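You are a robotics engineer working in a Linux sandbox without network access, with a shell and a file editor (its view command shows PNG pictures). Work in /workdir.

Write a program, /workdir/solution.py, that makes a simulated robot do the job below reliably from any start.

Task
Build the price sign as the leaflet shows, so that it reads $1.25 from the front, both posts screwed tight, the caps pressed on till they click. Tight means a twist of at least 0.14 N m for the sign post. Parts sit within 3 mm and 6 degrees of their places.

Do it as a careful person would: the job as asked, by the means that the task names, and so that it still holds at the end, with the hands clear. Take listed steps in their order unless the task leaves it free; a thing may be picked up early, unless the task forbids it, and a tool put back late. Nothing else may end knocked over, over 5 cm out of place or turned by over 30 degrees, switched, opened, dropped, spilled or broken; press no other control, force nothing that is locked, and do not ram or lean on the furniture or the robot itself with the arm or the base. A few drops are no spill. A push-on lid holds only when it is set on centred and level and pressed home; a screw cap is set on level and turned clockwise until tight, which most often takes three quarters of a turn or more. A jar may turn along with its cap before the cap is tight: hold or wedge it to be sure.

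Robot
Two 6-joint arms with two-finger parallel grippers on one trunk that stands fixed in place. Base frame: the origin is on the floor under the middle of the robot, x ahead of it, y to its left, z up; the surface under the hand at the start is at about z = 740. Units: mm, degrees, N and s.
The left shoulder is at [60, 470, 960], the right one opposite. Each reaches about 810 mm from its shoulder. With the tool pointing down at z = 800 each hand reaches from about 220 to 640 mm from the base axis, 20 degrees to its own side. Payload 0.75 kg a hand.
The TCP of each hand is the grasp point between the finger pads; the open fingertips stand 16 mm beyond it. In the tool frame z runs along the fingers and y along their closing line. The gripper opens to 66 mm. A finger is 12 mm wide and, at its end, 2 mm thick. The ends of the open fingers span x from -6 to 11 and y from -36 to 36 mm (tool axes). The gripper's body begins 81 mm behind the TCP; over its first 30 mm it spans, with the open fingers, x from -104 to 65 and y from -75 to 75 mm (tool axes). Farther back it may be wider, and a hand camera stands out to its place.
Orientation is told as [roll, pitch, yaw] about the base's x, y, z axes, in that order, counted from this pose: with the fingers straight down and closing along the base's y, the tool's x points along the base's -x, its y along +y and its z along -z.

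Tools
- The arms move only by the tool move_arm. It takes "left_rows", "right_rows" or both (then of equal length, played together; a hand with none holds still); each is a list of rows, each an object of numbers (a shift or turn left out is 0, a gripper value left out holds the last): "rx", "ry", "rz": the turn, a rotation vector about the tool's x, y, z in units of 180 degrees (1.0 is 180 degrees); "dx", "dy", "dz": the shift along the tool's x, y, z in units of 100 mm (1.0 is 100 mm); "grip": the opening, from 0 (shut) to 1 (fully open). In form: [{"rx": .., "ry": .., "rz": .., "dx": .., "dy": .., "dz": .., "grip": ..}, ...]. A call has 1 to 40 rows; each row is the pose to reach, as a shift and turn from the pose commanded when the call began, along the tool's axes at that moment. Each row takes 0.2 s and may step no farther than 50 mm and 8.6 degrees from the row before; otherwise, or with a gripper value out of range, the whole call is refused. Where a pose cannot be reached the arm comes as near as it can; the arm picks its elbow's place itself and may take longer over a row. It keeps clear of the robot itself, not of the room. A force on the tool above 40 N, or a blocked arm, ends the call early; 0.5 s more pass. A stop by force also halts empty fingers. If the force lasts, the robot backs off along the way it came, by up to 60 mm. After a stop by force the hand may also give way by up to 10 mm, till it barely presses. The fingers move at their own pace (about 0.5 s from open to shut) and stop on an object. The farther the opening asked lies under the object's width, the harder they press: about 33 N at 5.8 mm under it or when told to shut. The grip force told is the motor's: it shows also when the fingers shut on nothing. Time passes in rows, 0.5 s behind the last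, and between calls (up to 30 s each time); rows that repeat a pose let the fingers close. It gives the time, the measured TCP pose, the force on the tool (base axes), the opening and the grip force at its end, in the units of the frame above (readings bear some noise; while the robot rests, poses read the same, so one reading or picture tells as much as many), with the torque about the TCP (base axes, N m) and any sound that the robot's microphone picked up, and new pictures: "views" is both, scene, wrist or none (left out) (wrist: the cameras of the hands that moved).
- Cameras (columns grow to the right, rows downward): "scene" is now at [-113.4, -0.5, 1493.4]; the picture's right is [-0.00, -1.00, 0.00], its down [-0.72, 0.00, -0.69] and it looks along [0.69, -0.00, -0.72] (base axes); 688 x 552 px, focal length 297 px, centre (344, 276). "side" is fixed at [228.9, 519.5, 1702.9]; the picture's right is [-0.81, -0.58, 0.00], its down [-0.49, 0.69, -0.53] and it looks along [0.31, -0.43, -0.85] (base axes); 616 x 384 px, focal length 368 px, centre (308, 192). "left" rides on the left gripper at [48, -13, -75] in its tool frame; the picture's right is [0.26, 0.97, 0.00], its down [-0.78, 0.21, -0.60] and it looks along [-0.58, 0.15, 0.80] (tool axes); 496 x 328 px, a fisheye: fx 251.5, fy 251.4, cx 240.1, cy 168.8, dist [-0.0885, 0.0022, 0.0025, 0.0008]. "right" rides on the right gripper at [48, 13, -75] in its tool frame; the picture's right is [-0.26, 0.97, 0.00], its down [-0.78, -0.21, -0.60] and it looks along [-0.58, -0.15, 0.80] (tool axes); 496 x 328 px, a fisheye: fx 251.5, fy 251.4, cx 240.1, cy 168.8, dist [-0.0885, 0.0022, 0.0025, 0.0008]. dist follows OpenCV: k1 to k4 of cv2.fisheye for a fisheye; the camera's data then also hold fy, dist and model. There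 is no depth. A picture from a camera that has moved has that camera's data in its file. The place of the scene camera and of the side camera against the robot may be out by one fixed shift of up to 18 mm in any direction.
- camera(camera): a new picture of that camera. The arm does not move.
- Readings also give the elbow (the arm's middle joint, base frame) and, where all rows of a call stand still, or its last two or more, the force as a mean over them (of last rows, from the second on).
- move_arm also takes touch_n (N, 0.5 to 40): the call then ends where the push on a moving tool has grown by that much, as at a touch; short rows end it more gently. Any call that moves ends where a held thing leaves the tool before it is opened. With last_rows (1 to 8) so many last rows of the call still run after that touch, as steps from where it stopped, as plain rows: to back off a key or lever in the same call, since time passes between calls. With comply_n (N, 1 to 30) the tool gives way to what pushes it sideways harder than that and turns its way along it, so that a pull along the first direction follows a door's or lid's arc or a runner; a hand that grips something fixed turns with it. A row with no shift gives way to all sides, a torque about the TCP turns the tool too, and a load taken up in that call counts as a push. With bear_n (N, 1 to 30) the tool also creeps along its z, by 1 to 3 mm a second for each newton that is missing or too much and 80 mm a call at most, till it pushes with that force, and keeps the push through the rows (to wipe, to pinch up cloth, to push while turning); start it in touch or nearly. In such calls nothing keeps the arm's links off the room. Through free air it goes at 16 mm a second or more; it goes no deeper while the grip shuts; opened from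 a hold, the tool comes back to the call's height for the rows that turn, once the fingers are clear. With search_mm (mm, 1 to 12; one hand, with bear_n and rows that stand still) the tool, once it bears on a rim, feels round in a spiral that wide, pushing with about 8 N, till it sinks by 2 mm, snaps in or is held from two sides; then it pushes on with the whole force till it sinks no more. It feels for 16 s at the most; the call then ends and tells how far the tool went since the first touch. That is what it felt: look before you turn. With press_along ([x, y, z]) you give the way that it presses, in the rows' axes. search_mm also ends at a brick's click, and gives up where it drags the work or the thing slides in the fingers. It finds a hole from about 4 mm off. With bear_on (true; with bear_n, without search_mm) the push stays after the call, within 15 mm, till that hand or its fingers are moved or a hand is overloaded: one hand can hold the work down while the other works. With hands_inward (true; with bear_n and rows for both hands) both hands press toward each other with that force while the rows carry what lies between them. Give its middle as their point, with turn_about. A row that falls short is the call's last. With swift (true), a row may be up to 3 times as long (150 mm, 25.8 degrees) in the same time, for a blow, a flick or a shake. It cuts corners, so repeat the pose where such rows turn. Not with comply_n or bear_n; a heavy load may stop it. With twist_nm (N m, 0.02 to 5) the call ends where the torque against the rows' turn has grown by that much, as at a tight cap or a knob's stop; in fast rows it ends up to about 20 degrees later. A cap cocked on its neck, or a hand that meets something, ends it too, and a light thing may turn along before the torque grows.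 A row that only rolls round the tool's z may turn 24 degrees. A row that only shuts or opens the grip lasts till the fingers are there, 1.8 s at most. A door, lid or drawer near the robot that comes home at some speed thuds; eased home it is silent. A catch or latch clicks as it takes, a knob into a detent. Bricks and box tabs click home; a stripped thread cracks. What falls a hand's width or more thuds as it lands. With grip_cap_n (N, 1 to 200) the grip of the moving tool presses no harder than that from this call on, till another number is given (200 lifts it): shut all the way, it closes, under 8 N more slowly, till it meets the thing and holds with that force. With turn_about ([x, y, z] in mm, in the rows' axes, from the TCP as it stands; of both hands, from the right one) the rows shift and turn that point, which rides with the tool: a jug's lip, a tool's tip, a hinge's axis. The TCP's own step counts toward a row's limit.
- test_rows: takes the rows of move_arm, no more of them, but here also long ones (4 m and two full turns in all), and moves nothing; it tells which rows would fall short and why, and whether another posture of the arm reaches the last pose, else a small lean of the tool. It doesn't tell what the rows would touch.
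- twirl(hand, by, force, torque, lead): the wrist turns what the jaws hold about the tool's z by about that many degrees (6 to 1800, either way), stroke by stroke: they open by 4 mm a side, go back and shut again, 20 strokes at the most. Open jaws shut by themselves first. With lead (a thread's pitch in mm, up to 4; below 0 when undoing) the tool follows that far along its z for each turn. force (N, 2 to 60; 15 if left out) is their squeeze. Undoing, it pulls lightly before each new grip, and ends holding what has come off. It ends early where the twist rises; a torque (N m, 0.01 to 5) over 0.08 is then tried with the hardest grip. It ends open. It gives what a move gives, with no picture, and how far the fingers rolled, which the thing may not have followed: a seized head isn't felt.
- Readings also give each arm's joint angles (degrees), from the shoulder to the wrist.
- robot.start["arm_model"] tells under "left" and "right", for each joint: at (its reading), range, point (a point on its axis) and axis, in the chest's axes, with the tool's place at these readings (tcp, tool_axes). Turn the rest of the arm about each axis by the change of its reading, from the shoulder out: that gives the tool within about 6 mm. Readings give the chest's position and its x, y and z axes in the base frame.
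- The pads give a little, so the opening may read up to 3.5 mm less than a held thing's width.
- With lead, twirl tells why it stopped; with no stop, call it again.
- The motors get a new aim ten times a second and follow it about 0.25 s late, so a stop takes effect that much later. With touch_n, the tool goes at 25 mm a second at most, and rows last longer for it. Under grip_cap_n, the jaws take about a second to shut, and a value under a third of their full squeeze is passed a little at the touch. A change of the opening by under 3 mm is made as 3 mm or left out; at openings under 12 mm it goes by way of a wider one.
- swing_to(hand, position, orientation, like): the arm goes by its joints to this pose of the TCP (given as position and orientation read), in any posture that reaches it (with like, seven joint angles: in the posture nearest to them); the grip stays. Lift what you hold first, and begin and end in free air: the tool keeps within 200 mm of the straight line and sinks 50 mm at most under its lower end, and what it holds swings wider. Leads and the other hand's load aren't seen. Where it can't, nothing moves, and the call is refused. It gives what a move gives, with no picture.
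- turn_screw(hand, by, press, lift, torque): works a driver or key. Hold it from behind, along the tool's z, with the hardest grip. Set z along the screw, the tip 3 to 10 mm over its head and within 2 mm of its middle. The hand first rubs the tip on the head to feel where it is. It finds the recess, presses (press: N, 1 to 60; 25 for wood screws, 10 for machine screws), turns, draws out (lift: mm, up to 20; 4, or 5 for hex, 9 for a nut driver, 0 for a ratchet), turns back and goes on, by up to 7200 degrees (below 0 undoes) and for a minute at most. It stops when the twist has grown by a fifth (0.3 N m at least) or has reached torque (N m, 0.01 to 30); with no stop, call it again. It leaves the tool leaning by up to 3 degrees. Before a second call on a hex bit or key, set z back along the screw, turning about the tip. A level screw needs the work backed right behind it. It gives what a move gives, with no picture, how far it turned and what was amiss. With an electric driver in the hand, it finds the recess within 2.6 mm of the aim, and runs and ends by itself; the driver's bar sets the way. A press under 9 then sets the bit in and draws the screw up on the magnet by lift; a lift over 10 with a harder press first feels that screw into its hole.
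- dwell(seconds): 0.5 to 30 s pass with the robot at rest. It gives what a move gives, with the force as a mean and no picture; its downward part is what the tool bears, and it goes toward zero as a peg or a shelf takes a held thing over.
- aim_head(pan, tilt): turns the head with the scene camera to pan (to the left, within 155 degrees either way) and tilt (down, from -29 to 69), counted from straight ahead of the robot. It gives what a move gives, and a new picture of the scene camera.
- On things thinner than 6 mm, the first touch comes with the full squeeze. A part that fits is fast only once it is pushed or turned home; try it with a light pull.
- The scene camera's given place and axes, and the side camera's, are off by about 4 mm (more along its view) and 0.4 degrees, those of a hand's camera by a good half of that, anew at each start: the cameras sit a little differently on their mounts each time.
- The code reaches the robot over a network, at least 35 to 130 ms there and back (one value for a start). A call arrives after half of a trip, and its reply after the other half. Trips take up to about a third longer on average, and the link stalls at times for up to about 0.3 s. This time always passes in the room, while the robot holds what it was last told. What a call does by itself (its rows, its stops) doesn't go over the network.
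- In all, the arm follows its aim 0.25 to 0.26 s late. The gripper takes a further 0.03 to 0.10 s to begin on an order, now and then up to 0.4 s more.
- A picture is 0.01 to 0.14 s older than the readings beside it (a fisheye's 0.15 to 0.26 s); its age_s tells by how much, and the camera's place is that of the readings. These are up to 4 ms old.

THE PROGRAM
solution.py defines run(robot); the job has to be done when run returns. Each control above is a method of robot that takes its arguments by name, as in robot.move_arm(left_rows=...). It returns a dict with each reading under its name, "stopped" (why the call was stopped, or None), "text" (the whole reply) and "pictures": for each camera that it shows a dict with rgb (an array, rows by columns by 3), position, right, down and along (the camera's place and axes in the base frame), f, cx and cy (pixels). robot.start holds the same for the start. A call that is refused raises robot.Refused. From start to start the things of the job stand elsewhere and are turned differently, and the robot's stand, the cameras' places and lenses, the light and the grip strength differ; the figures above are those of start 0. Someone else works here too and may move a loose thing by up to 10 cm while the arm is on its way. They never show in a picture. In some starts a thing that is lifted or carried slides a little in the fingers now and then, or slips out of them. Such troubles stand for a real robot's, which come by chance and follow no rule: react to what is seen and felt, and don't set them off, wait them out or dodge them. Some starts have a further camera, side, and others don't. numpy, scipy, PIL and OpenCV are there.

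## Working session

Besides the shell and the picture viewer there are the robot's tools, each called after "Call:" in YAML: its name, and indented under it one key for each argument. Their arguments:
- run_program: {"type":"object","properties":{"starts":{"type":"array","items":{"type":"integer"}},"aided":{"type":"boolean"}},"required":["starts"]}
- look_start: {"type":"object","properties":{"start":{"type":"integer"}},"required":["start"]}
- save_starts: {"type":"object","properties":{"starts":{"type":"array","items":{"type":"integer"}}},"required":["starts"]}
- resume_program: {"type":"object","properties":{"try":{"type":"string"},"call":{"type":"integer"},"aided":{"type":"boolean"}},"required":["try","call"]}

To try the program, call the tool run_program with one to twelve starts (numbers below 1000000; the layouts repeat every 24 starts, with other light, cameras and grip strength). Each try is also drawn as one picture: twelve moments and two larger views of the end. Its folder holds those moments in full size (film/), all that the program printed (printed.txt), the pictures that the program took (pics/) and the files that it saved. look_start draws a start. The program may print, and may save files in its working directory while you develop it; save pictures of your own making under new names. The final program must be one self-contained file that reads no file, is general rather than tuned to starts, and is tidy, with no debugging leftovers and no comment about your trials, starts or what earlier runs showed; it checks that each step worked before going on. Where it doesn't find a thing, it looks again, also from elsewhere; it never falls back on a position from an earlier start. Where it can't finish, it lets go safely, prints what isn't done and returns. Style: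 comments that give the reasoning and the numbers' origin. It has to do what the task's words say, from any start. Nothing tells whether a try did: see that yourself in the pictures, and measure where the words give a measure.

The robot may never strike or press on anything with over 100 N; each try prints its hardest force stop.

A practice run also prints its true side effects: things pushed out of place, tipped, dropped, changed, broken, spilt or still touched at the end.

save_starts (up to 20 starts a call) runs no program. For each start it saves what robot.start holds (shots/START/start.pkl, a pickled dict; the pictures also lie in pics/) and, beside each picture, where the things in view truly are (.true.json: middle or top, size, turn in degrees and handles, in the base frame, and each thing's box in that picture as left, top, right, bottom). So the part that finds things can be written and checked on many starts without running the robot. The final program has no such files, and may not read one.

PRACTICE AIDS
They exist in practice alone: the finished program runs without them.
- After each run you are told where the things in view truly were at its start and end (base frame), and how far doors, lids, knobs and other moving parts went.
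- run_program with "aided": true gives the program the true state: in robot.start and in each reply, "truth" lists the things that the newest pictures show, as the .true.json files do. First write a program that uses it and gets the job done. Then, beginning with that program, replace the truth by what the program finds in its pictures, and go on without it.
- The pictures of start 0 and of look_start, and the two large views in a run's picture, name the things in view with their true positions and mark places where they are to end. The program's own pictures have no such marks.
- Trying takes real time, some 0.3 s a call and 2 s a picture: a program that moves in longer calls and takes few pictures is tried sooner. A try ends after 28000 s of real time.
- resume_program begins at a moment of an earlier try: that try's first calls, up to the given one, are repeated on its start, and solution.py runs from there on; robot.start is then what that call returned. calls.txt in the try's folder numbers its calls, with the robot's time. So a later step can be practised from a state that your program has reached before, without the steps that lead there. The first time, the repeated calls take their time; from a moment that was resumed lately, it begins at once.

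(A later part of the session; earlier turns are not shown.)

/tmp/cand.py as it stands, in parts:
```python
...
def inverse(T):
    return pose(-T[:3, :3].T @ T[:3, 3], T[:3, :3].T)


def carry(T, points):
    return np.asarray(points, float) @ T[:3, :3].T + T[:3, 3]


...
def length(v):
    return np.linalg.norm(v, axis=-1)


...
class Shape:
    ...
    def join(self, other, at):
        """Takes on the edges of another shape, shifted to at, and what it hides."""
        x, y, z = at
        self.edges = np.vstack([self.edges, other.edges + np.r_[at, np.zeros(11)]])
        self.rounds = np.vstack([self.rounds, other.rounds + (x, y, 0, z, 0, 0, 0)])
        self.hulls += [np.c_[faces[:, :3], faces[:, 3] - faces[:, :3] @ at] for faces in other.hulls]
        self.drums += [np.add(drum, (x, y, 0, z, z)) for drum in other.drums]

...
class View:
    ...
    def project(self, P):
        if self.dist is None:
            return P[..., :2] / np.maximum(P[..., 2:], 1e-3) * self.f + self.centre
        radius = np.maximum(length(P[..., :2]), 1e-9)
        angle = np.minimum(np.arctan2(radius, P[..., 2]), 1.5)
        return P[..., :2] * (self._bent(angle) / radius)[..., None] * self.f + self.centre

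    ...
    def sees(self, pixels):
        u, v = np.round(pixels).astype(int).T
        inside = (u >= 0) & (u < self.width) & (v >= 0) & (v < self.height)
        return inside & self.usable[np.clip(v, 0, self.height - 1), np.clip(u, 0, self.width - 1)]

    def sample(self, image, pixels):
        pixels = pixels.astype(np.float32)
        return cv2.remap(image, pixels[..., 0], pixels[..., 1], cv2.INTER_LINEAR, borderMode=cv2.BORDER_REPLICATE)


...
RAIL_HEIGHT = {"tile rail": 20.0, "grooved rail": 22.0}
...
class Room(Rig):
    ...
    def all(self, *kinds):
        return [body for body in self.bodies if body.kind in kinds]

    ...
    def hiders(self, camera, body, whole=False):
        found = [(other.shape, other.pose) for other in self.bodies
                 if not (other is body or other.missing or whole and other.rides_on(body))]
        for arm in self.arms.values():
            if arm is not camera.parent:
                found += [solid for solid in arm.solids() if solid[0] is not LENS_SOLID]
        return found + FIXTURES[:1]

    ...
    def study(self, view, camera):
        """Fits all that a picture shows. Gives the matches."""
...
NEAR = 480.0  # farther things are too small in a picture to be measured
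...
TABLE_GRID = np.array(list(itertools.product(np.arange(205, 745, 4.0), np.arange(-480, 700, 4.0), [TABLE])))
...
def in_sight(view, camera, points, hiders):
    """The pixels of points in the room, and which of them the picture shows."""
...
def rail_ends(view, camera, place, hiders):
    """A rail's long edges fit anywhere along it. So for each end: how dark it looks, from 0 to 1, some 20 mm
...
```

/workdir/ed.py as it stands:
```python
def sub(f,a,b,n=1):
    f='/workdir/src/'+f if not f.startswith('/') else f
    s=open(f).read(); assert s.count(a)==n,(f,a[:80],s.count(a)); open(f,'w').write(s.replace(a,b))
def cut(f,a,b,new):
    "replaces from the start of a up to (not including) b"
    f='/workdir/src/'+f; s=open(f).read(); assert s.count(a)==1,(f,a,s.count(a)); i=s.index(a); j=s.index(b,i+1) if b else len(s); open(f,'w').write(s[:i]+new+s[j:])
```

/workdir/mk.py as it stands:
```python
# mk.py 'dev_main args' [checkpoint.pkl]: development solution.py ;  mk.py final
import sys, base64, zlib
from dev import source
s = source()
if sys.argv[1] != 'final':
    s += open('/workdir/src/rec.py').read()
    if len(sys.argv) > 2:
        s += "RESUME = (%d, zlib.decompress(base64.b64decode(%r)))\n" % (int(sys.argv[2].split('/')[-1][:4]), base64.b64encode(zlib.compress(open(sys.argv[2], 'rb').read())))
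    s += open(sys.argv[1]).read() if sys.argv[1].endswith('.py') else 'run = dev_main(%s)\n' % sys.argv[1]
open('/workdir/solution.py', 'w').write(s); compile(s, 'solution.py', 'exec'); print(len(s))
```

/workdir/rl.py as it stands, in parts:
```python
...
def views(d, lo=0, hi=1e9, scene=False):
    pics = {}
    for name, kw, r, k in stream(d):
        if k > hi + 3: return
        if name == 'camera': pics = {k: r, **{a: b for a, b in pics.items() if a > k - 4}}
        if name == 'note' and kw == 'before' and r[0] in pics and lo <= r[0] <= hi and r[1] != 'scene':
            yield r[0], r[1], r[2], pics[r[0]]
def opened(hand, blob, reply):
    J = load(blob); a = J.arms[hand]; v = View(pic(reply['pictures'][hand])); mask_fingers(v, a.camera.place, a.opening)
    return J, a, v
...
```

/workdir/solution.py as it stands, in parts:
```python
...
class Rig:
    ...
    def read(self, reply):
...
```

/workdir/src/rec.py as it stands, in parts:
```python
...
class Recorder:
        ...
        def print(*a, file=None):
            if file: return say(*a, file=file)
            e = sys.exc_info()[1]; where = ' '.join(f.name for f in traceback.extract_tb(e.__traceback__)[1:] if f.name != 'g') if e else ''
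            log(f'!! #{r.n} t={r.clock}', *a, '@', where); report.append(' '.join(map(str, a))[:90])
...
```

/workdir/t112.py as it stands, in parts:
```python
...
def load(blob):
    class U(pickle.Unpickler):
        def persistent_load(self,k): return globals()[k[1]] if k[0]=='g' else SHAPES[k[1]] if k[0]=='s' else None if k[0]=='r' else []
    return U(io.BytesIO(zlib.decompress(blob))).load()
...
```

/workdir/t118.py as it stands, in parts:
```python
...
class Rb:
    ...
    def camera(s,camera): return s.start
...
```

```bash
cd /workdir && grep -n "def look" -B3 -A48 src/i_finding.py; grep -n "def rail_ends" -A32 src/*.py; sed -n 262,276p runs/043_start263/log.txt | cut -c1-220
```

```text
340-                one.lost = other.lost = True
341-        return shares
342-
343:    def look(self, *arms):
344-        self.call("dwell", seconds=0.5)  # the pictures are a quarter of a second old
345-        self.views = [(self.picture(arm), arm.camera) for arm in arms]
346-        return self.review(self.views)
347-
348-    def search_all(self, views):
349-        for kind in LOOKS:
350-            # What stands in a lost thing would pass for a loose part of its kind, and the red card for a cap.
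351-            alike = self.all(kind, "header card") if kind == "cap" else self.all(kind)
352-            for body in self.all(kind):
353-                if body.lost and not any(other.missing and other.parent is not None for other in alike):
354-                    any(self.search(body, *view) for view in views)
355-
356-    def peer(self, point, tried, yaws=range(-120, 121, 30)):
357-        """Looks down on a point between a hand's fingers, from a place that is not among those tried for it."""
358-        options = []
359-        for arm, yaw, ahead in itertools.product(self.arms.values(), yaws, (140, 70, 200)):
360-            at = point[:2] - ahead * rot_z(yaw)[:2, 0]
361-            for height in (STATION_HEIGHT, STATION_HEIGHT + 60):
362-                q = arm.aim(pose((*at, height), tool_axes(yaw)), 1)
363-                new = min([length(at - old) for aim, old in tried if length(aim - point) < 60] + [160])
364-                if reserve(q) > 5 and new > 60:
365-                    cost = (np.abs(q - arm.q).max() / 90 + abs(ahead - 140) / 100 + (height - STATION_HEIGHT) / 50
366-                            + 3 * bool(arm.held) - new / 60)
367-                    options.append((cost, at, arm, q))
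368-        for _, at, arm, q in sorted(options, key=lambda option: option[0]):
369-            if self.room(arm, q, self.obstacles(arm, other_arm=False), 25) >= 25:
370-                tried.append((point, at))
371-                self.travel(arm, q, None if arm.held else FULL_OPENING)
372-                return self.look(arm)
373-        self.views = []
374-        return {}
375-
376-    def find(self, patience):
377-        """Looks from ever more places until all loose things are found and have been seen from close by."""
378-        tried, swept, misses, overviewed = [], [], collections.Counter(), False
379-        for _ in range(patience):
380-            self.search_all(self.views)
381-            doubtful = [body for body in self.bodies if body.parent is None and (body.lost or not body.checked)]
382-            if not doubtful:
383-                return
384-            # Posts first, since the arms keep clear only of those that they know.
385-            body = min(doubtful, key=lambda body: (body.lost, body.kind != "post"))
386-            if not body.lost:
387-                share = self.peer(body.pose[:3, 3], tried).get(body, 0.0)
388-                misses[body] += 1
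389-                if not body.checked and misses[body] % 3 == 0:
390-                    body.checked, body.lost = share > 0.5, share <= 0.5
391-            elif not overviewed:
src/i_finding.py:166:def rail_ends(view, camera, place, hiders):
src/i_finding.py-167-    """A rail's long edges fit anywhere along it. So for each end: how dark it looks, from 0 to 1, some 20 mm
src/i_finding.py-168-    inside and some 25 mm outside; nan where that is hidden."""
src/i_finding.py-169-    view.likeness, shades = view.likeness or likeness(view, camera), []
src/i_finding.py-170-    for side, x in itertools.product((-1, 1), (104, 150)):
src/i_finding.py-171-        points = [(side * x + step, y, 10) for step in (-6, 0, 6) for y in (-4, 4)]
src/i_finding.py-172-        pixels, seen = in_sight(view, camera, carry(place, points), hiders)
src/i_finding.py-173-        shades.append(view.sample(view.likeness[DARK], pixels[None])[0][seen].mean() if seen.sum() >= 4 else np.nan)
src/i_finding.py-174-    return np.reshape(shades, (2, 2)).T
src/i_finding.py-175-
src/i_finding.py-176-
src/i_finding.py-177-# The middle lines of the price's characters, in mm on a tile's face.
src/i_finding.py-178-STROKES = {"$": [(7, 11), (4, 16), (-3, 16), (-7, 11), (-5, 5), (5, -5), (7, -11), (3, -16), (-4, -16), (-7, -11)],
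src/i_finding.py-179-           "1": [(-4, 12), (3, 17), (3, -18)],
src/i_finding.py-180-           "2": [(-7, 10), (-4, 17), (3, 17), (7, 11), (5, 3), (-6, -13), (-7, -17), (8, -17)],
src/i_finding.py-181-           "5": [(7, 17), (-6, 17), (-6, 1), (0, 5), (6, 1), (7, -10), (3, -17), (-3, -17), (-7, -10)]}
src/i_finding.py-182-
src/i_finding.py-183-
src/i_finding.py-184-def read_tile(view, camera, tile, hiders):
src/i_finding.py-185-    """How well a tile's face matches each character; nothing if the face is hidden."""
src/i_finding.py-186-    x, z = np.meshgrid(np.arange(-16, 17.0), np.arange(69, 13, -1.0))
src/i_finding.py-187-    points = carry(tile.pose, np.c_[x.ravel(), np.full(x.size, -TILE_THICK / 2), z.ravel()])
src/i_finding.py-188-    pixels, seen = in_sight(view, camera, points, hiders)
src/i_finding.py-189-    if seen.mean() < 0.95:
src/i_finding.py-190-        return {}
src/i_finding.py-191-    level = np.log(view.sample(view.rgb, pixels.reshape(*x.shape, 2))[..., 0] + 8)
src/i_finding.py-192-    ink, scores = (np.percentile(level, 85, axis=1, keepdims=True) - level).astype(np.float32), {}
src/i_finding.py-193-    for sign, stroke in STROKES.items():
src/i_finding.py-194-        glyph = cv2.polylines(np.zeros((48, 26), np.float32), [np.array(stroke) * (1, -1) + (13, 24)], False, 1, 3)
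src/i_finding.py-195-        scores[sign] = cv2.matchTemplate(ink, cv2.GaussianBlur(glyph, (0, 0), 1.3), cv2.TM_CCOEFF_NORMED).max()
src/i_finding.py-196-    return scores
src/i_finding.py-197-
src/i_finding.py-198-
    look #386 l: base 0.97/411 d1.4, Trail 0.99/198 d0.6, Grail 0.91/141 d1.2, cap 1.00/20 d0.1, post 0.92/70 d0.4
 >peer #386 t=650.1 [301.06 -41.8  740.01]
    look #389 l: base 0.97/407 d0.4, Trail 0.99/199 d0.5, Grail 0.94/145 d0.3, cap 1.00/22 d0.2, post 0.92/70 d0.2
NEAR grooved rail 38.18675130462584 -73.8808281614766
 >take #389 t=652.8 ('right', 'grooved rail', array([ 0.,  0., 11.]), 180, 0, 'est [300.9 -41.8 751.2] true@389 [293.0, -39.0, 751.0] yaw -60.0 tilt 0')
    look #393 r: base 0.92/344 d1.1, Trail 0.96/102 d0.5, Grail 0.91/226 d1.0, post 1.00/25 d0.3, post 0.91/38 d0.0
    look #396 r: base 0.94/212 d0.3, Trail 1.00/26 d0.1, Grail 0.94/218 d0.6, post 0.95/22 d0.2, post 0.88/42 d0.1
 <clasp #401 t=672.4 ('grooved rail', 21.6, 32.5)
    look #404 r: base 0.90/185 d0.6, Trail 0.87/26 d0.1, Grail* 0.87/190 d1.0, post 0.94/18 d0.2, post 0.81/38 d0.0
 <take #404 t=675.3 (21.6, '[-0.19 0.70 -1.71 0.98 0.54 0.16]')
 >set_down #404 t=675.3 ('right', 'grooved rail', array([314.14,  26.26, 138.05]))
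    look #408 r: base 0.93/150 d0.5, rack 1.00/16 d0.3, Trail 0.93/97 d0.3, Grail* 0.80/188 d2.0
  #411 t=691.7 move_arm right {} -> p[309.8, 22.5, 761.0] F[-2.0, -2.9, 0.4] T[-0.08, -0.03, 0.03] w36.4 | stopped in row 1 (right hand): the force on the tool passed its limit at 40 N (the readings are from after the st
 >anchor #411 t=691.7 ('right', array([ 62.73,  54.91,  59.28,   1.12,  66.16, 104.87]))
 <anchor #412 t=692.5 [ 62.79  54.89  59.93   0.97  65.77 105.08]
```

View /workdir/runs/043_start270/dbg/0596_right.jpg

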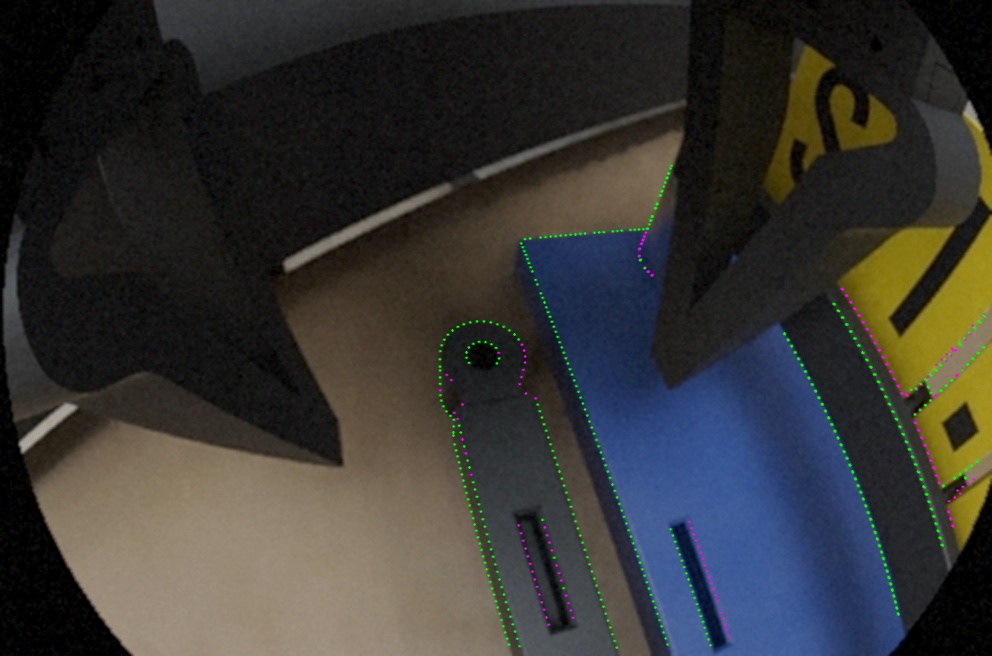

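```bash
cd /workdir && sed -n 300,341p src/i_finding.py; grep -n "def likeness" -A30 src/i_finding.py; cat rl.py | head -40; grep -l rail_ends t1*.py
```

```text
    def made_out(self, body, place, view, camera, hiders):
        """The pose of a find, a base's turned to have its slot in front; None if the find stands in another thing,
        is the other rail, or is a rail whose ends do not show."""
        others = [(other.shape, other.pose) for other in self.bodies if not other.missing and not other.rides_on(body)]
        if clearance([(body.shape, place)], others, 1) < -4:
            return None
        if body.kind == "base":
            contrast = slot_contrast(view, camera, "base", place, hiders) or 0.0
            return place @ pose(R=rot_z(180 * (contrast < 0))) if abs(contrast) > 0.15 else None
        if not body.kind.endswith("rail"):
            return place
        inside, outside = rail_ends(view, camera, place, hiders)
        if not (np.any(inside - outside > 0.5) or np.all(inside > 0.8)):
            return None
        if body.tumbled and not any(other.missing for other in self.all(*RAIL_HEIGHT) if other is not body):
            return place
        # The tile rail's slots are darker by 0.7 and more; the grooved rail is plain there to within 0.1.
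        level = shifted(place, (RAIL_HEIGHT[body.kind] - RAIL_HEIGHT["tile rail"]) * UP)
        contrast = slot_contrast(view, camera, "tile rail", level, hiders)
        return place if contrast is not None and (contrast > 0.35) == (body.kind == "tile rail") else None

    def review(self, views):
        """Fits all that the pictures (view, camera) show, and notes which loose things are no longer where they were.
        Gives for each body in view the best share of its outline that was found."""
        shares, plain = {}, set()
        for view, camera in views:
            for body, match in self.study(view, camera).items():
                loose_rail = body.kind.endswith("rail") and body.parent is None
                slid = loose_rail and np.any(rail_ends(view, camera, body.pose, self.hiders(camera, body))[0] < 0.3)
                shares[body] = max(0.0 if slid else match.share, shares.get(body, 0.0))
                plain |= {body} if len(match.outline.pixels) > (18 if body.kind == "cap" else 45) else set()
        for body in plain:
            body.checked |= shares[body] > (0.68 if body.shape is SHAPES["post"] else 0.55)
            vouched = any(shares[other] > 0.6 for other in plain if other.rides_on(body))
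            if body.parent is None and shares[body] < (0.25 if body.checked else 0.42) and not vouched:
                body.lost = True
        # A false find may have been drawn onto a true one.
        for one, other in itertools.combinations([body for body in self.bodies if body.parent is None and not body.lost], 2):
            if length((one.pose - other.pose)[:2, 3]) < 15:
                one.lost = other.lost = True
        return shares
9:def likeness(view, camera):
10-    """For each stuff a picture that tells from 0 to 1 how much a pixel looks like it.
11-    Colours count against the table's, which takes out the light's strength and cast."""
12-    pixels = view.project(carry(inverse(camera.pose), TABLE_GRID[::23]))
13-    u, v = np.round(pixels[view.sees(pixels)]).astype(int).T
14-    smooth = cv2.GaussianBlur(view.rgb, (0, 0), 0.8) + 8
15-    table = smooth[v, u][smooth[v, u, 0] > 1.1 * smooth[v, u, 2]]  # wood is the only large thing redder than blue
16-    r, g, b = np.log(smooth / (np.median(table, 0) if len(table) else 128)).transpose(2, 0, 1)
17-    blue, red, yellow = ramp(b - r, 0.65, 0.95), ramp(r - g, 0.25, 0.55), ramp(g - b, 0.3, 0.6)
18-    grey = np.maximum(ramp(b - r, 0.1, 0.25) * ramp(-r, 0.1, 0.3), ramp(-g, 0.55, 0.85))
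19-    # Unlike the walls and the table's glare, which are as grey, a fallen post is narrow.
20-    silver = ramp(cv2.morphologyEx(b - r, cv2.MORPH_TOPHAT, np.ones((27, 27))), 0.1, 0.22) * ramp(r, -0.5, -0.25)
21-    return {BLUE: blue, RED: red, YELLOW: yellow, DARK: grey * (1 - blue) * (1 - red), CHROME: silver * (1 - blue)}
22-
23-
24-def covered(view, camera, small, large):
25-    """The pixels on which these solids are seen, with a margin."""
26-    mask, back = np.zeros((view.height, view.width), np.uint8), inverse(camera.pose)
27-    for shape, place in small:
28-        points = carry(back @ place, shape.skin)
29-        points = points[unit(points)[:, 2] > 0.3]
30-        if len(points):
31-            cv2.fillConvexPoly(mask, cv2.convexHull(np.round(view.project(points)).astype(np.int32)), 1)
32-    rows, columns = np.mgrid[0:view.height:4, 0:view.width:4]
33-    far = view.rays(np.c_[columns.ravel(), rows.ravel()] + 1.5) * 2000
34-    for shape, place in large:
35-        there = inverse(back @ place)
36-        hidden = shape.hides(there[:3, 3], carry(there, far), 0).reshape(rows.shape)
37-        mask |= np.kron(hidden, np.ones((4, 4), np.uint8))[:view.height, :view.width]
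38-    return (cv2.dilate(mask, np.ones((5, 5), np.uint8)) > 0) | ~view.usable
39-
# loose-rail views of runs with their truth
from t112 import *
import cv2
Body.tumbled, Body.vain_looks = "", 0
def views(d, lo=0, hi=1e9, scene=False):
    pics = {}
    for name, kw, r, k in stream(d):
        if k > hi + 3: return
        if name == 'camera': pics = {k: r, **{a: b for a, b in pics.items() if a > k - 4}}
        if name == 'note' and kw == 'before' and r[0] in pics and lo <= r[0] <= hi and r[1] != 'scene':
            yield r[0], r[1], r[2], pics[r[0]]
def opened(hand, blob, reply):
    J = load(blob); a = J.arms[hand]; v = View(pic(reply['pictures'][hand])); mask_fingers(v, a.camera.place, a.opening)
    return J, a, v
def contrast(view, camera, xs, z, place, hiders):
    levels, seen = [], True
    for step in [(0, 0, 0), (0, -7.5, 1), (0, 7.5, 1)]:
        pixels, shown = in_sight(view, camera, carry(place, np.array([(x, 0, z - 1) for x in xs]) + step), hiders)
        levels.append(np.log(view.sample(view.rgb, pixels[None])[0].mean(1) + 8)); seen = seen & shown
    if seen.sum() < 4: return np.nan, np.nan
    return np.mean((np.mean(levels[1:], 0) - levels[0])[seen]), np.mean((np.min(levels[1:], 0) - levels[0])[seen])
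t118.py
t119.py
t127.py
```

```bash
cd /workdir && cat > t144.py <<'E'
from rl import *
for s,n in (('270',596),('270',611),('263',601),('265',679),('271',619),('263',335)):
  for k,h,blob,reply in views('runs/043_start'+s,n-1,n):
    J,a,v=opened(h,blob,reply); rail=J.all('grooved rail')[0]; m=J.study(v,a.camera).get(rail)
    e=rail_ends(v,a.camera,rail.pose,J.hiders(a.camera,rail))
    print(s,k,h,'held' if rail.parent else 'loose', m and (round(m.share,2),len(m.outline.pixels)),'in',e[0].round(2),'out',e[1].round(2))
    pixels = v.project(carry(inverse(a.camera.pose), TABLE_GRID[::23])); u, w = np.round(pixels[v.sees(pixels)]).astype(int).T
    smooth = cv2.GaussianBlur(v.rgb, (0, 0), 0.8) + 8; table = smooth[w, u][smooth[w, u, 0] > 1.1 * smooth[w, u, 2]]; med=np.median(table,0)
    print('    table',med.round(),len(table),np.percentile(table[:,0],(25,75,90)).round(),end=' ')
    for x in (-150,-104,104,150):
        px,seen=in_sight(v,a.camera,carry(rail.pose,[(x,0,10)]),J.hiders(a.camera,rail))
        if seen[0]: r,g,b=np.log(v.sample(smooth,px[None])[0][0]/med); print(x,'b-r %.2f r %.2f'%(b-r,r),end='; ')
    print()
E
OMP_NUM_THREADS=1 python t144.py; for s in 263:601 265:679 271:619 263:335; do grep -B2 "^!! #${s#*:} " runs/043_start${s%:*}/log.txt | cut -c1-200; done
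```

```text
270 596 right loose (np.float64(0.85), 185) in [ 0. nan] out [ 0. nan]
    table [117. 100.  20.] 137 [ 73. 131. 136.] -150 b-r 1.23 r -0.99; -104 b-r 1.87 r -1.73; 
270 611 right loose (np.float64(0.79), 184) in [ 0. nan] out [ 0. nan]
    table [136. 117.  22.] 163 [121. 143. 147.] -150 b-r 1.30 r -1.15; -104 b-r 1.99 r -1.75; 
263 601 right loose (np.float64(0.76), 294) in [nan  0.] out [nan  0.]
    table [181. 144.  31.] 453 [127. 204. 217.] 104 b-r 1.74 r -1.28; 150 b-r 1.08 r -0.56; 
265 679 left loose (np.float64(0.88), 345) in [0.06 0.  ] out [ nan 0.17]
    table [137. 116.  54.] 371 [ 98. 173. 178.] -104 b-r 1.00 r -1.46; 104 b-r 1.02 r -0.81; 150 b-r 0.77 r -0.38; 
271 619 right loose (np.float64(0.4), 296) in [0.91  nan] out [0.05  nan]
    table [157. 139. 104.] 368 [144. 172. 179.] -150 b-r 0.10 r -0.09; -104 b-r 0.23 r -1.02; 
263 335 right loose (np.float64(0.0), 263) in [0. 0.] out [nan  0.]
    table [190. 152. 115.] 787 [174. 202. 217.] -104 b-r -0.01 r -0.04; 104 b-r -0.02 r 0.12; 150 b-r -0.01 r 0.16; 
 >take #598 t=967.4 ('right', 'grooved rail', array([ 0.,  0., 21.]), 0, 0, 'est [321.8  31.8 751. ] true@598 [309.0, 30.0, 751.0] yaw 139.0 tilt 0')
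    look #601 r: base 0.84/679 d0.6, Trail 0.80/224 d0.6, tile 0.99/55 d0.4, tile 1.00/30 d0.4, tile 0.81/45 d0.0, post 0.85/64 d0.4, post 0.85/78 d0.3, Grail 0.76/294 d8.0
!! #601 t=975.0 the grooved rail: the grooved rail is not where it was @ hang_rail hang_rail fetch_for fetch relocate take close_in confirm
    look #676 l: base 0.85/594 d1.3, Trail 0.82/198 d0.4, Grail 0.92/344 d0.8, tile 1.00/21 d0.4, tile 0.99/43 d0.0, tile 0.92/28 d0.3, post 0.92/54 d0.5, post 0.93/72 d0.1
    look #679 l: base 0.91/417 d0.4, Grail 0.88/345 d0.4, tile 0.94/17 d0.1, cap 0.89/9 d0.1, post 0.96/27 d0.1, post 0.85/63 d0.2, Trail 0.66/115 d0.2
!! #679 t=1106.2 the grooved rail: the grooved rail is not where it was @ hang_rail hang_rail fetch_for fetch relocate take close_in confirm
 >take #616 t=1007.4 ('right', 'grooved rail', array([ 0.,  0., 21.]), 180, 0, 'est [353.2  52.8 751.1] true@616 [351.0, 45.0, 751.0] yaw 163.0 tilt 0')
    look #619 r: base 0.90/280 d0.5, rack 0.78/29 d1.0, Trail 0.90/83 d0.5, tile 0.95/34 d0.1, tile 1.00/19 d0.0, pt 0.75/60 d0.2, post 0.95/22 d0.1, Grail 0.40/296 d0.6
!! #619 t=1016.5 the grooved rail: the grooved rail is not where it was @ hang_rail hang_rail fetch_for fetch relocate take close_in confirm
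 >take #332 t=555.3 ('right', 'grooved rail', array([-50.,   0.,  11.]), 0, 15, 'est [ 545.9 -148.1  751. ] true@332 [539.0, -145.0, 751.0] yaw 85.0 tilt 0')
    look #335 r: rack 0.82/590 d3.0, tile 0.96/89 d0.5, tile 0.99/48 d1.3, tile 0.98/65 d2.5, tile 0.83/27 d0.4, pt 1.00/75 d0.4, Grail 0.00/263 d0.0
!! #335 t=565.6 bringing the grooved rail within reach: the grooved rail is not where it was @ gather_rail gather_rail relocate take close_in confirm
```

```bash
cd /workdir && cat > t145.py <<'E'
from rl import *
import glob
# ratio red/blue of the wood (start pictures of all runs) and of the yellow tiles / red card
W=[]
from PIL import Image
for d in sorted(glob.glob('runs/04[013]_start*')):
    for cam in ('left','right','scene'):
        fs=sorted(glob.glob(d+'/pics/*_%s.png'%cam))
        if not fs: continue
        fs=fs[:3]
        w=[];y=[]
        for f in fs:
            im=cv2.GaussianBlur(np.asarray(Image.open(f).convert('RGB'),np.float32),(0,0),.8)+8
            r,g,b=im[::3,::3].reshape(-1,3).T; k=(r>1.1*b)&(r>90)
            w.append((r/b)[k])
        w=np.concatenate(w)
        if cam=='scene':
            im=im[250:400,150:500]; r,g,b=im.reshape(-1,3).T; w=(r/b)[(r>1.1*b)&(r>90)]
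        W.append((np.median(w),np.percentile(w,85),np.median(w[w>2.6]) if (w>2.6).any() else np.nan,cam))
for cam in ('left','right','scene'):
    a=np.array([w[:3] for w in W if w[3]==cam]); print(cam,len(a),'median',np.percentile(a[:,0],(0,50,100)).round(2),'p85',np.percentile(a[:,1],(0,50,100)).round(2),'coloured',np.nanpercentile(a[:,2],(0,50,100)).round(2))
# pooled histogram at the table's grid points in late hand views
H=np.zeros(24); bins=np.r_[np.arange(1.1,3.5,.15),4,4.5,5,6,7,9,12,30,99]
for s in ('270','263','265','282','266','268'):
  H=0
  for k,h,blob,reply in views('runs/043_start'+s,420,640):
    if k%3: continue
    J,a,v=opened(h,blob,reply)
    pixels = v.project(carry(inverse(a.camera.pose), TABLE_GRID[::23])); u, w = np.round(pixels[v.sees(pixels)]).astype(int).T
    sm = (cv2.GaussianBlur(v.rgb, (0, 0), 0.8) + 8)[w,u]; H=H+np.histogram(sm[:,0]/sm[:,2],bins)[0]
  print(s,' '.join('%.0f'%x for x in 1000*H/H.sum()))
print('   ',' '.join('%.2f'%b for b in bins))
E
time OMP_NUM_THREADS=1 python t145.py; grep -n "likeness" src/*.py | cut -c1-150
```

```text
left 36 median [1.27 1.52 1.66] p85 [1.33 1.64 1.91] coloured [3.85 4.66 5.24]
right 36 median [1.27 1.5  1.75] p85 [1.32 1.6  1.89] coloured [3.91 4.71 5.22]
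scene 36 median [1.36 1.54 1.82] p85 [1.41 1.63 1.97] coloured [3.47 3.73 4.2 ]
270 56 129 378 190 10 6 4 4 3 3 4 4 3 3 4 22 17 21 53 61 23 1 0 0
263 91 56 92 385 137 18 5 4 4 3 3 2 3 2 2 14 14 16 57 37 39 13 0 0
265 43 114 221 365 133 5 3 2 3 3 3 2 2 2 3 13 11 8 18 27 19 0 0 0
282 252 679 12 2 2 2 2 2 3 3 3 3 3 2 2 12 9 3 3 3 0 0 0 0
266 46 135 275 256 12 6 5 5 4 4 2 3 3 3 3 15 13 20 116 63 13 0 0 0
268 55 36 204 305 79 10 6 6 4 3 3 3 3 4 3 15 17 20 77 106 38 4 0 0
    1.10 1.25 1.40 1.55 1.70 1.85 2.00 2.15 2.30 2.45 2.60 2.75 2.90 3.05 3.20 3.35 4.00 4.50 5.00 6.00 7.00 9.00 12.00 30.00 99.00
src/c_view.py:35:        self.likeness = None
src/i_finding.py:9:def likeness(view, camera):
src/i_finding.py:169:    view.likeness, shades = view.likeness or likeness(view, camera), []
src/i_finding.py:173:        shades.append(view.sample(view.likeness[DARK], pixels[None])[0][seen].mean() if seen.sum() >= 4 else np.nan)
src/i_finding.py:244:        view.likeness = view.likeness or likeness(view, camera)
src/i_finding.py:245:        found += colour_sightings(view, camera, view.likeness[stuff], hidden, points, rests, TABLE_GRID, 5)
real	0m15.935s
user	0m13.385s
sys	0m2.090s
```

```bash
cd /workdir && cat > e212.py <<'E'
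from ed import sub, cut
sub('i_finding.py','''    table = smooth[v, u][smooth[v, u, 0] > 1.1 * smooth[v, u, 2]]  # wood is the only large thing redder than blue
''','''    warmth = smooth[v, u, 0] / smooth[v, u, 2]  # red over blue: 1.2 to 2 on the wood, over 3.3 on yellow and red parts
    table = smooth[v, u][(warmth > 1.1) & (warmth < 2.6)]
''')
E
cat > t146.py <<'E'
from rl import *
import glob
out=[]
for d in sorted(glob.glob('runs/043_start*'))[int(sys.argv[2])::2]:
  for k,h,blob,reply in views(d):
    J,a,v=opened(h,blob,reply)
    for rail in J.all(*RAIL_HEIGHT):
        if rail.parent is None and not rail.lost and length((inverse(a.camera.pose)@rail.pose)[:3,3])<NEAR:
            e=rail_ends(v,a.camera,rail.pose,J.hiders(a.camera,rail))[0]
            if np.isfinite(e).any(): out.append((d[-3:],k,rail.kind,np.nanmin(e)))
pickle.dump(out,open(sys.argv[1]+sys.argv[2],'wb'))
E
export OMP_NUM_THREADS=1; time (python t146.py /tmp/old 0 & python t146.py /tmp/old 1; wait); python e212.py; (python t146.py /tmp/new 0 & python t146.py /tmp/new 1; wait); python - <<'E'
import pickle
o=[x for i in '01' for x in pickle.load(open('/tmp/old'+i,'rb'))]; n=[x for i in '01' for x in pickle.load(open('/tmp/new'+i,'rb'))]
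print(len(o),len(n),'rejected old',sum(x[3]<.3 for x in o),'new',sum(x[3]<.3 for x in n))
print('newly rejected',[(a[:3],round(a[3],2),round(b[3],2)) for a,b in zip(o,n) if b[3]<.3<=a[3]])
print('still',[(b[0],b[1],b[2][0],round(float(b[3]),2)) for a,b in zip(o,n) if b[3]<.3 and a[3]<.3])
E
python t144.py | grep -v table
```

```text
821 821 rejected old 11 new 6
newly rejected [(('282', 12, 'tile rail'), np.float32(0.32), np.float32(0.29))]
still [('264', 12, 't', 0.0), ('268', 9, 't', 0.0), ('263', 335, 'g', 0.0), ('267', 12, 't', 0.0), ('267', 12, 'g', 0.28)]
270 596 right loose (np.float64(0.85), 185) in [ 1. nan] out [0.54  nan]
270 611 right loose (np.float64(0.79), 184) in [0.9 nan] out [ 1. nan]
263 601 right loose (np.float64(0.76), 294) in [nan  1.] out [nan  0.]
265 679 left loose (np.float64(0.88), 345) in [1. 1.] out [nan 0.5]
271 619 right loose (np.float64(0.4), 296) in [0.89  nan] out [ 0. nan]
263 335 right loose (np.float64(0.0), 263) in [0. 0.] out [nan  0.]
real	2m15.727s
user	3m50.123s
sys	0m29.353s
```

```bash
cd /workdir && python mk.py final && python dead.py && python -c "import ast;ast.parse(open('solution.py').read())" && cp solution.py bak/final044.py && rm -rf bak/src044 && cp -r src bak/src044 && diff bak/final040.py solution.py
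```

```text
155290
def run
long lines 0 125
1360c1360,1361
<     table = smooth[v, u][smooth[v, u, 0] > 1.1 * smooth[v, u, 2]]  # wood is the only large thing redder than blue
---
>     warmth = smooth[v, u, 0] / smooth[v, u, 2]  # red over blue: 1.2 to 2 on the wood, over 3.3 on yellow and red parts
>     table = smooth[v, u][(warmth > 1.1) & (warmth < 2.6)]
1821c1822,1824
<             for yaw in COMPASS for pitch in (0, 15, 30, 45) for depth in (12, 14)],
---
>             for yaw in COMPASS for pitch in (0, 15) for depth in (12, 14)]
>     # Within 40 mm of the base the gripper's bar would meet the sign, so there a cap is picked out at a slant.
>     + [Grip((0, 0, 7 + pitch / 9), yaw, pitch, 13, 20, 20, 4 + pitch / 10) for yaw in COMPASS for pitch in (30, 45)],
2786c2789,2790
<             arm, grip = self.fetch_for(cap, seat, Errand(spun("cap", seat.pose(1)), 32))
---
>             errand = Errand(spun("cap", seat.pose(1)), 32, suits=lambda grip: grip.pitch < 30)  # to press straight down
>             arm, grip = self.fetch_for(cap, seat, errand)
```

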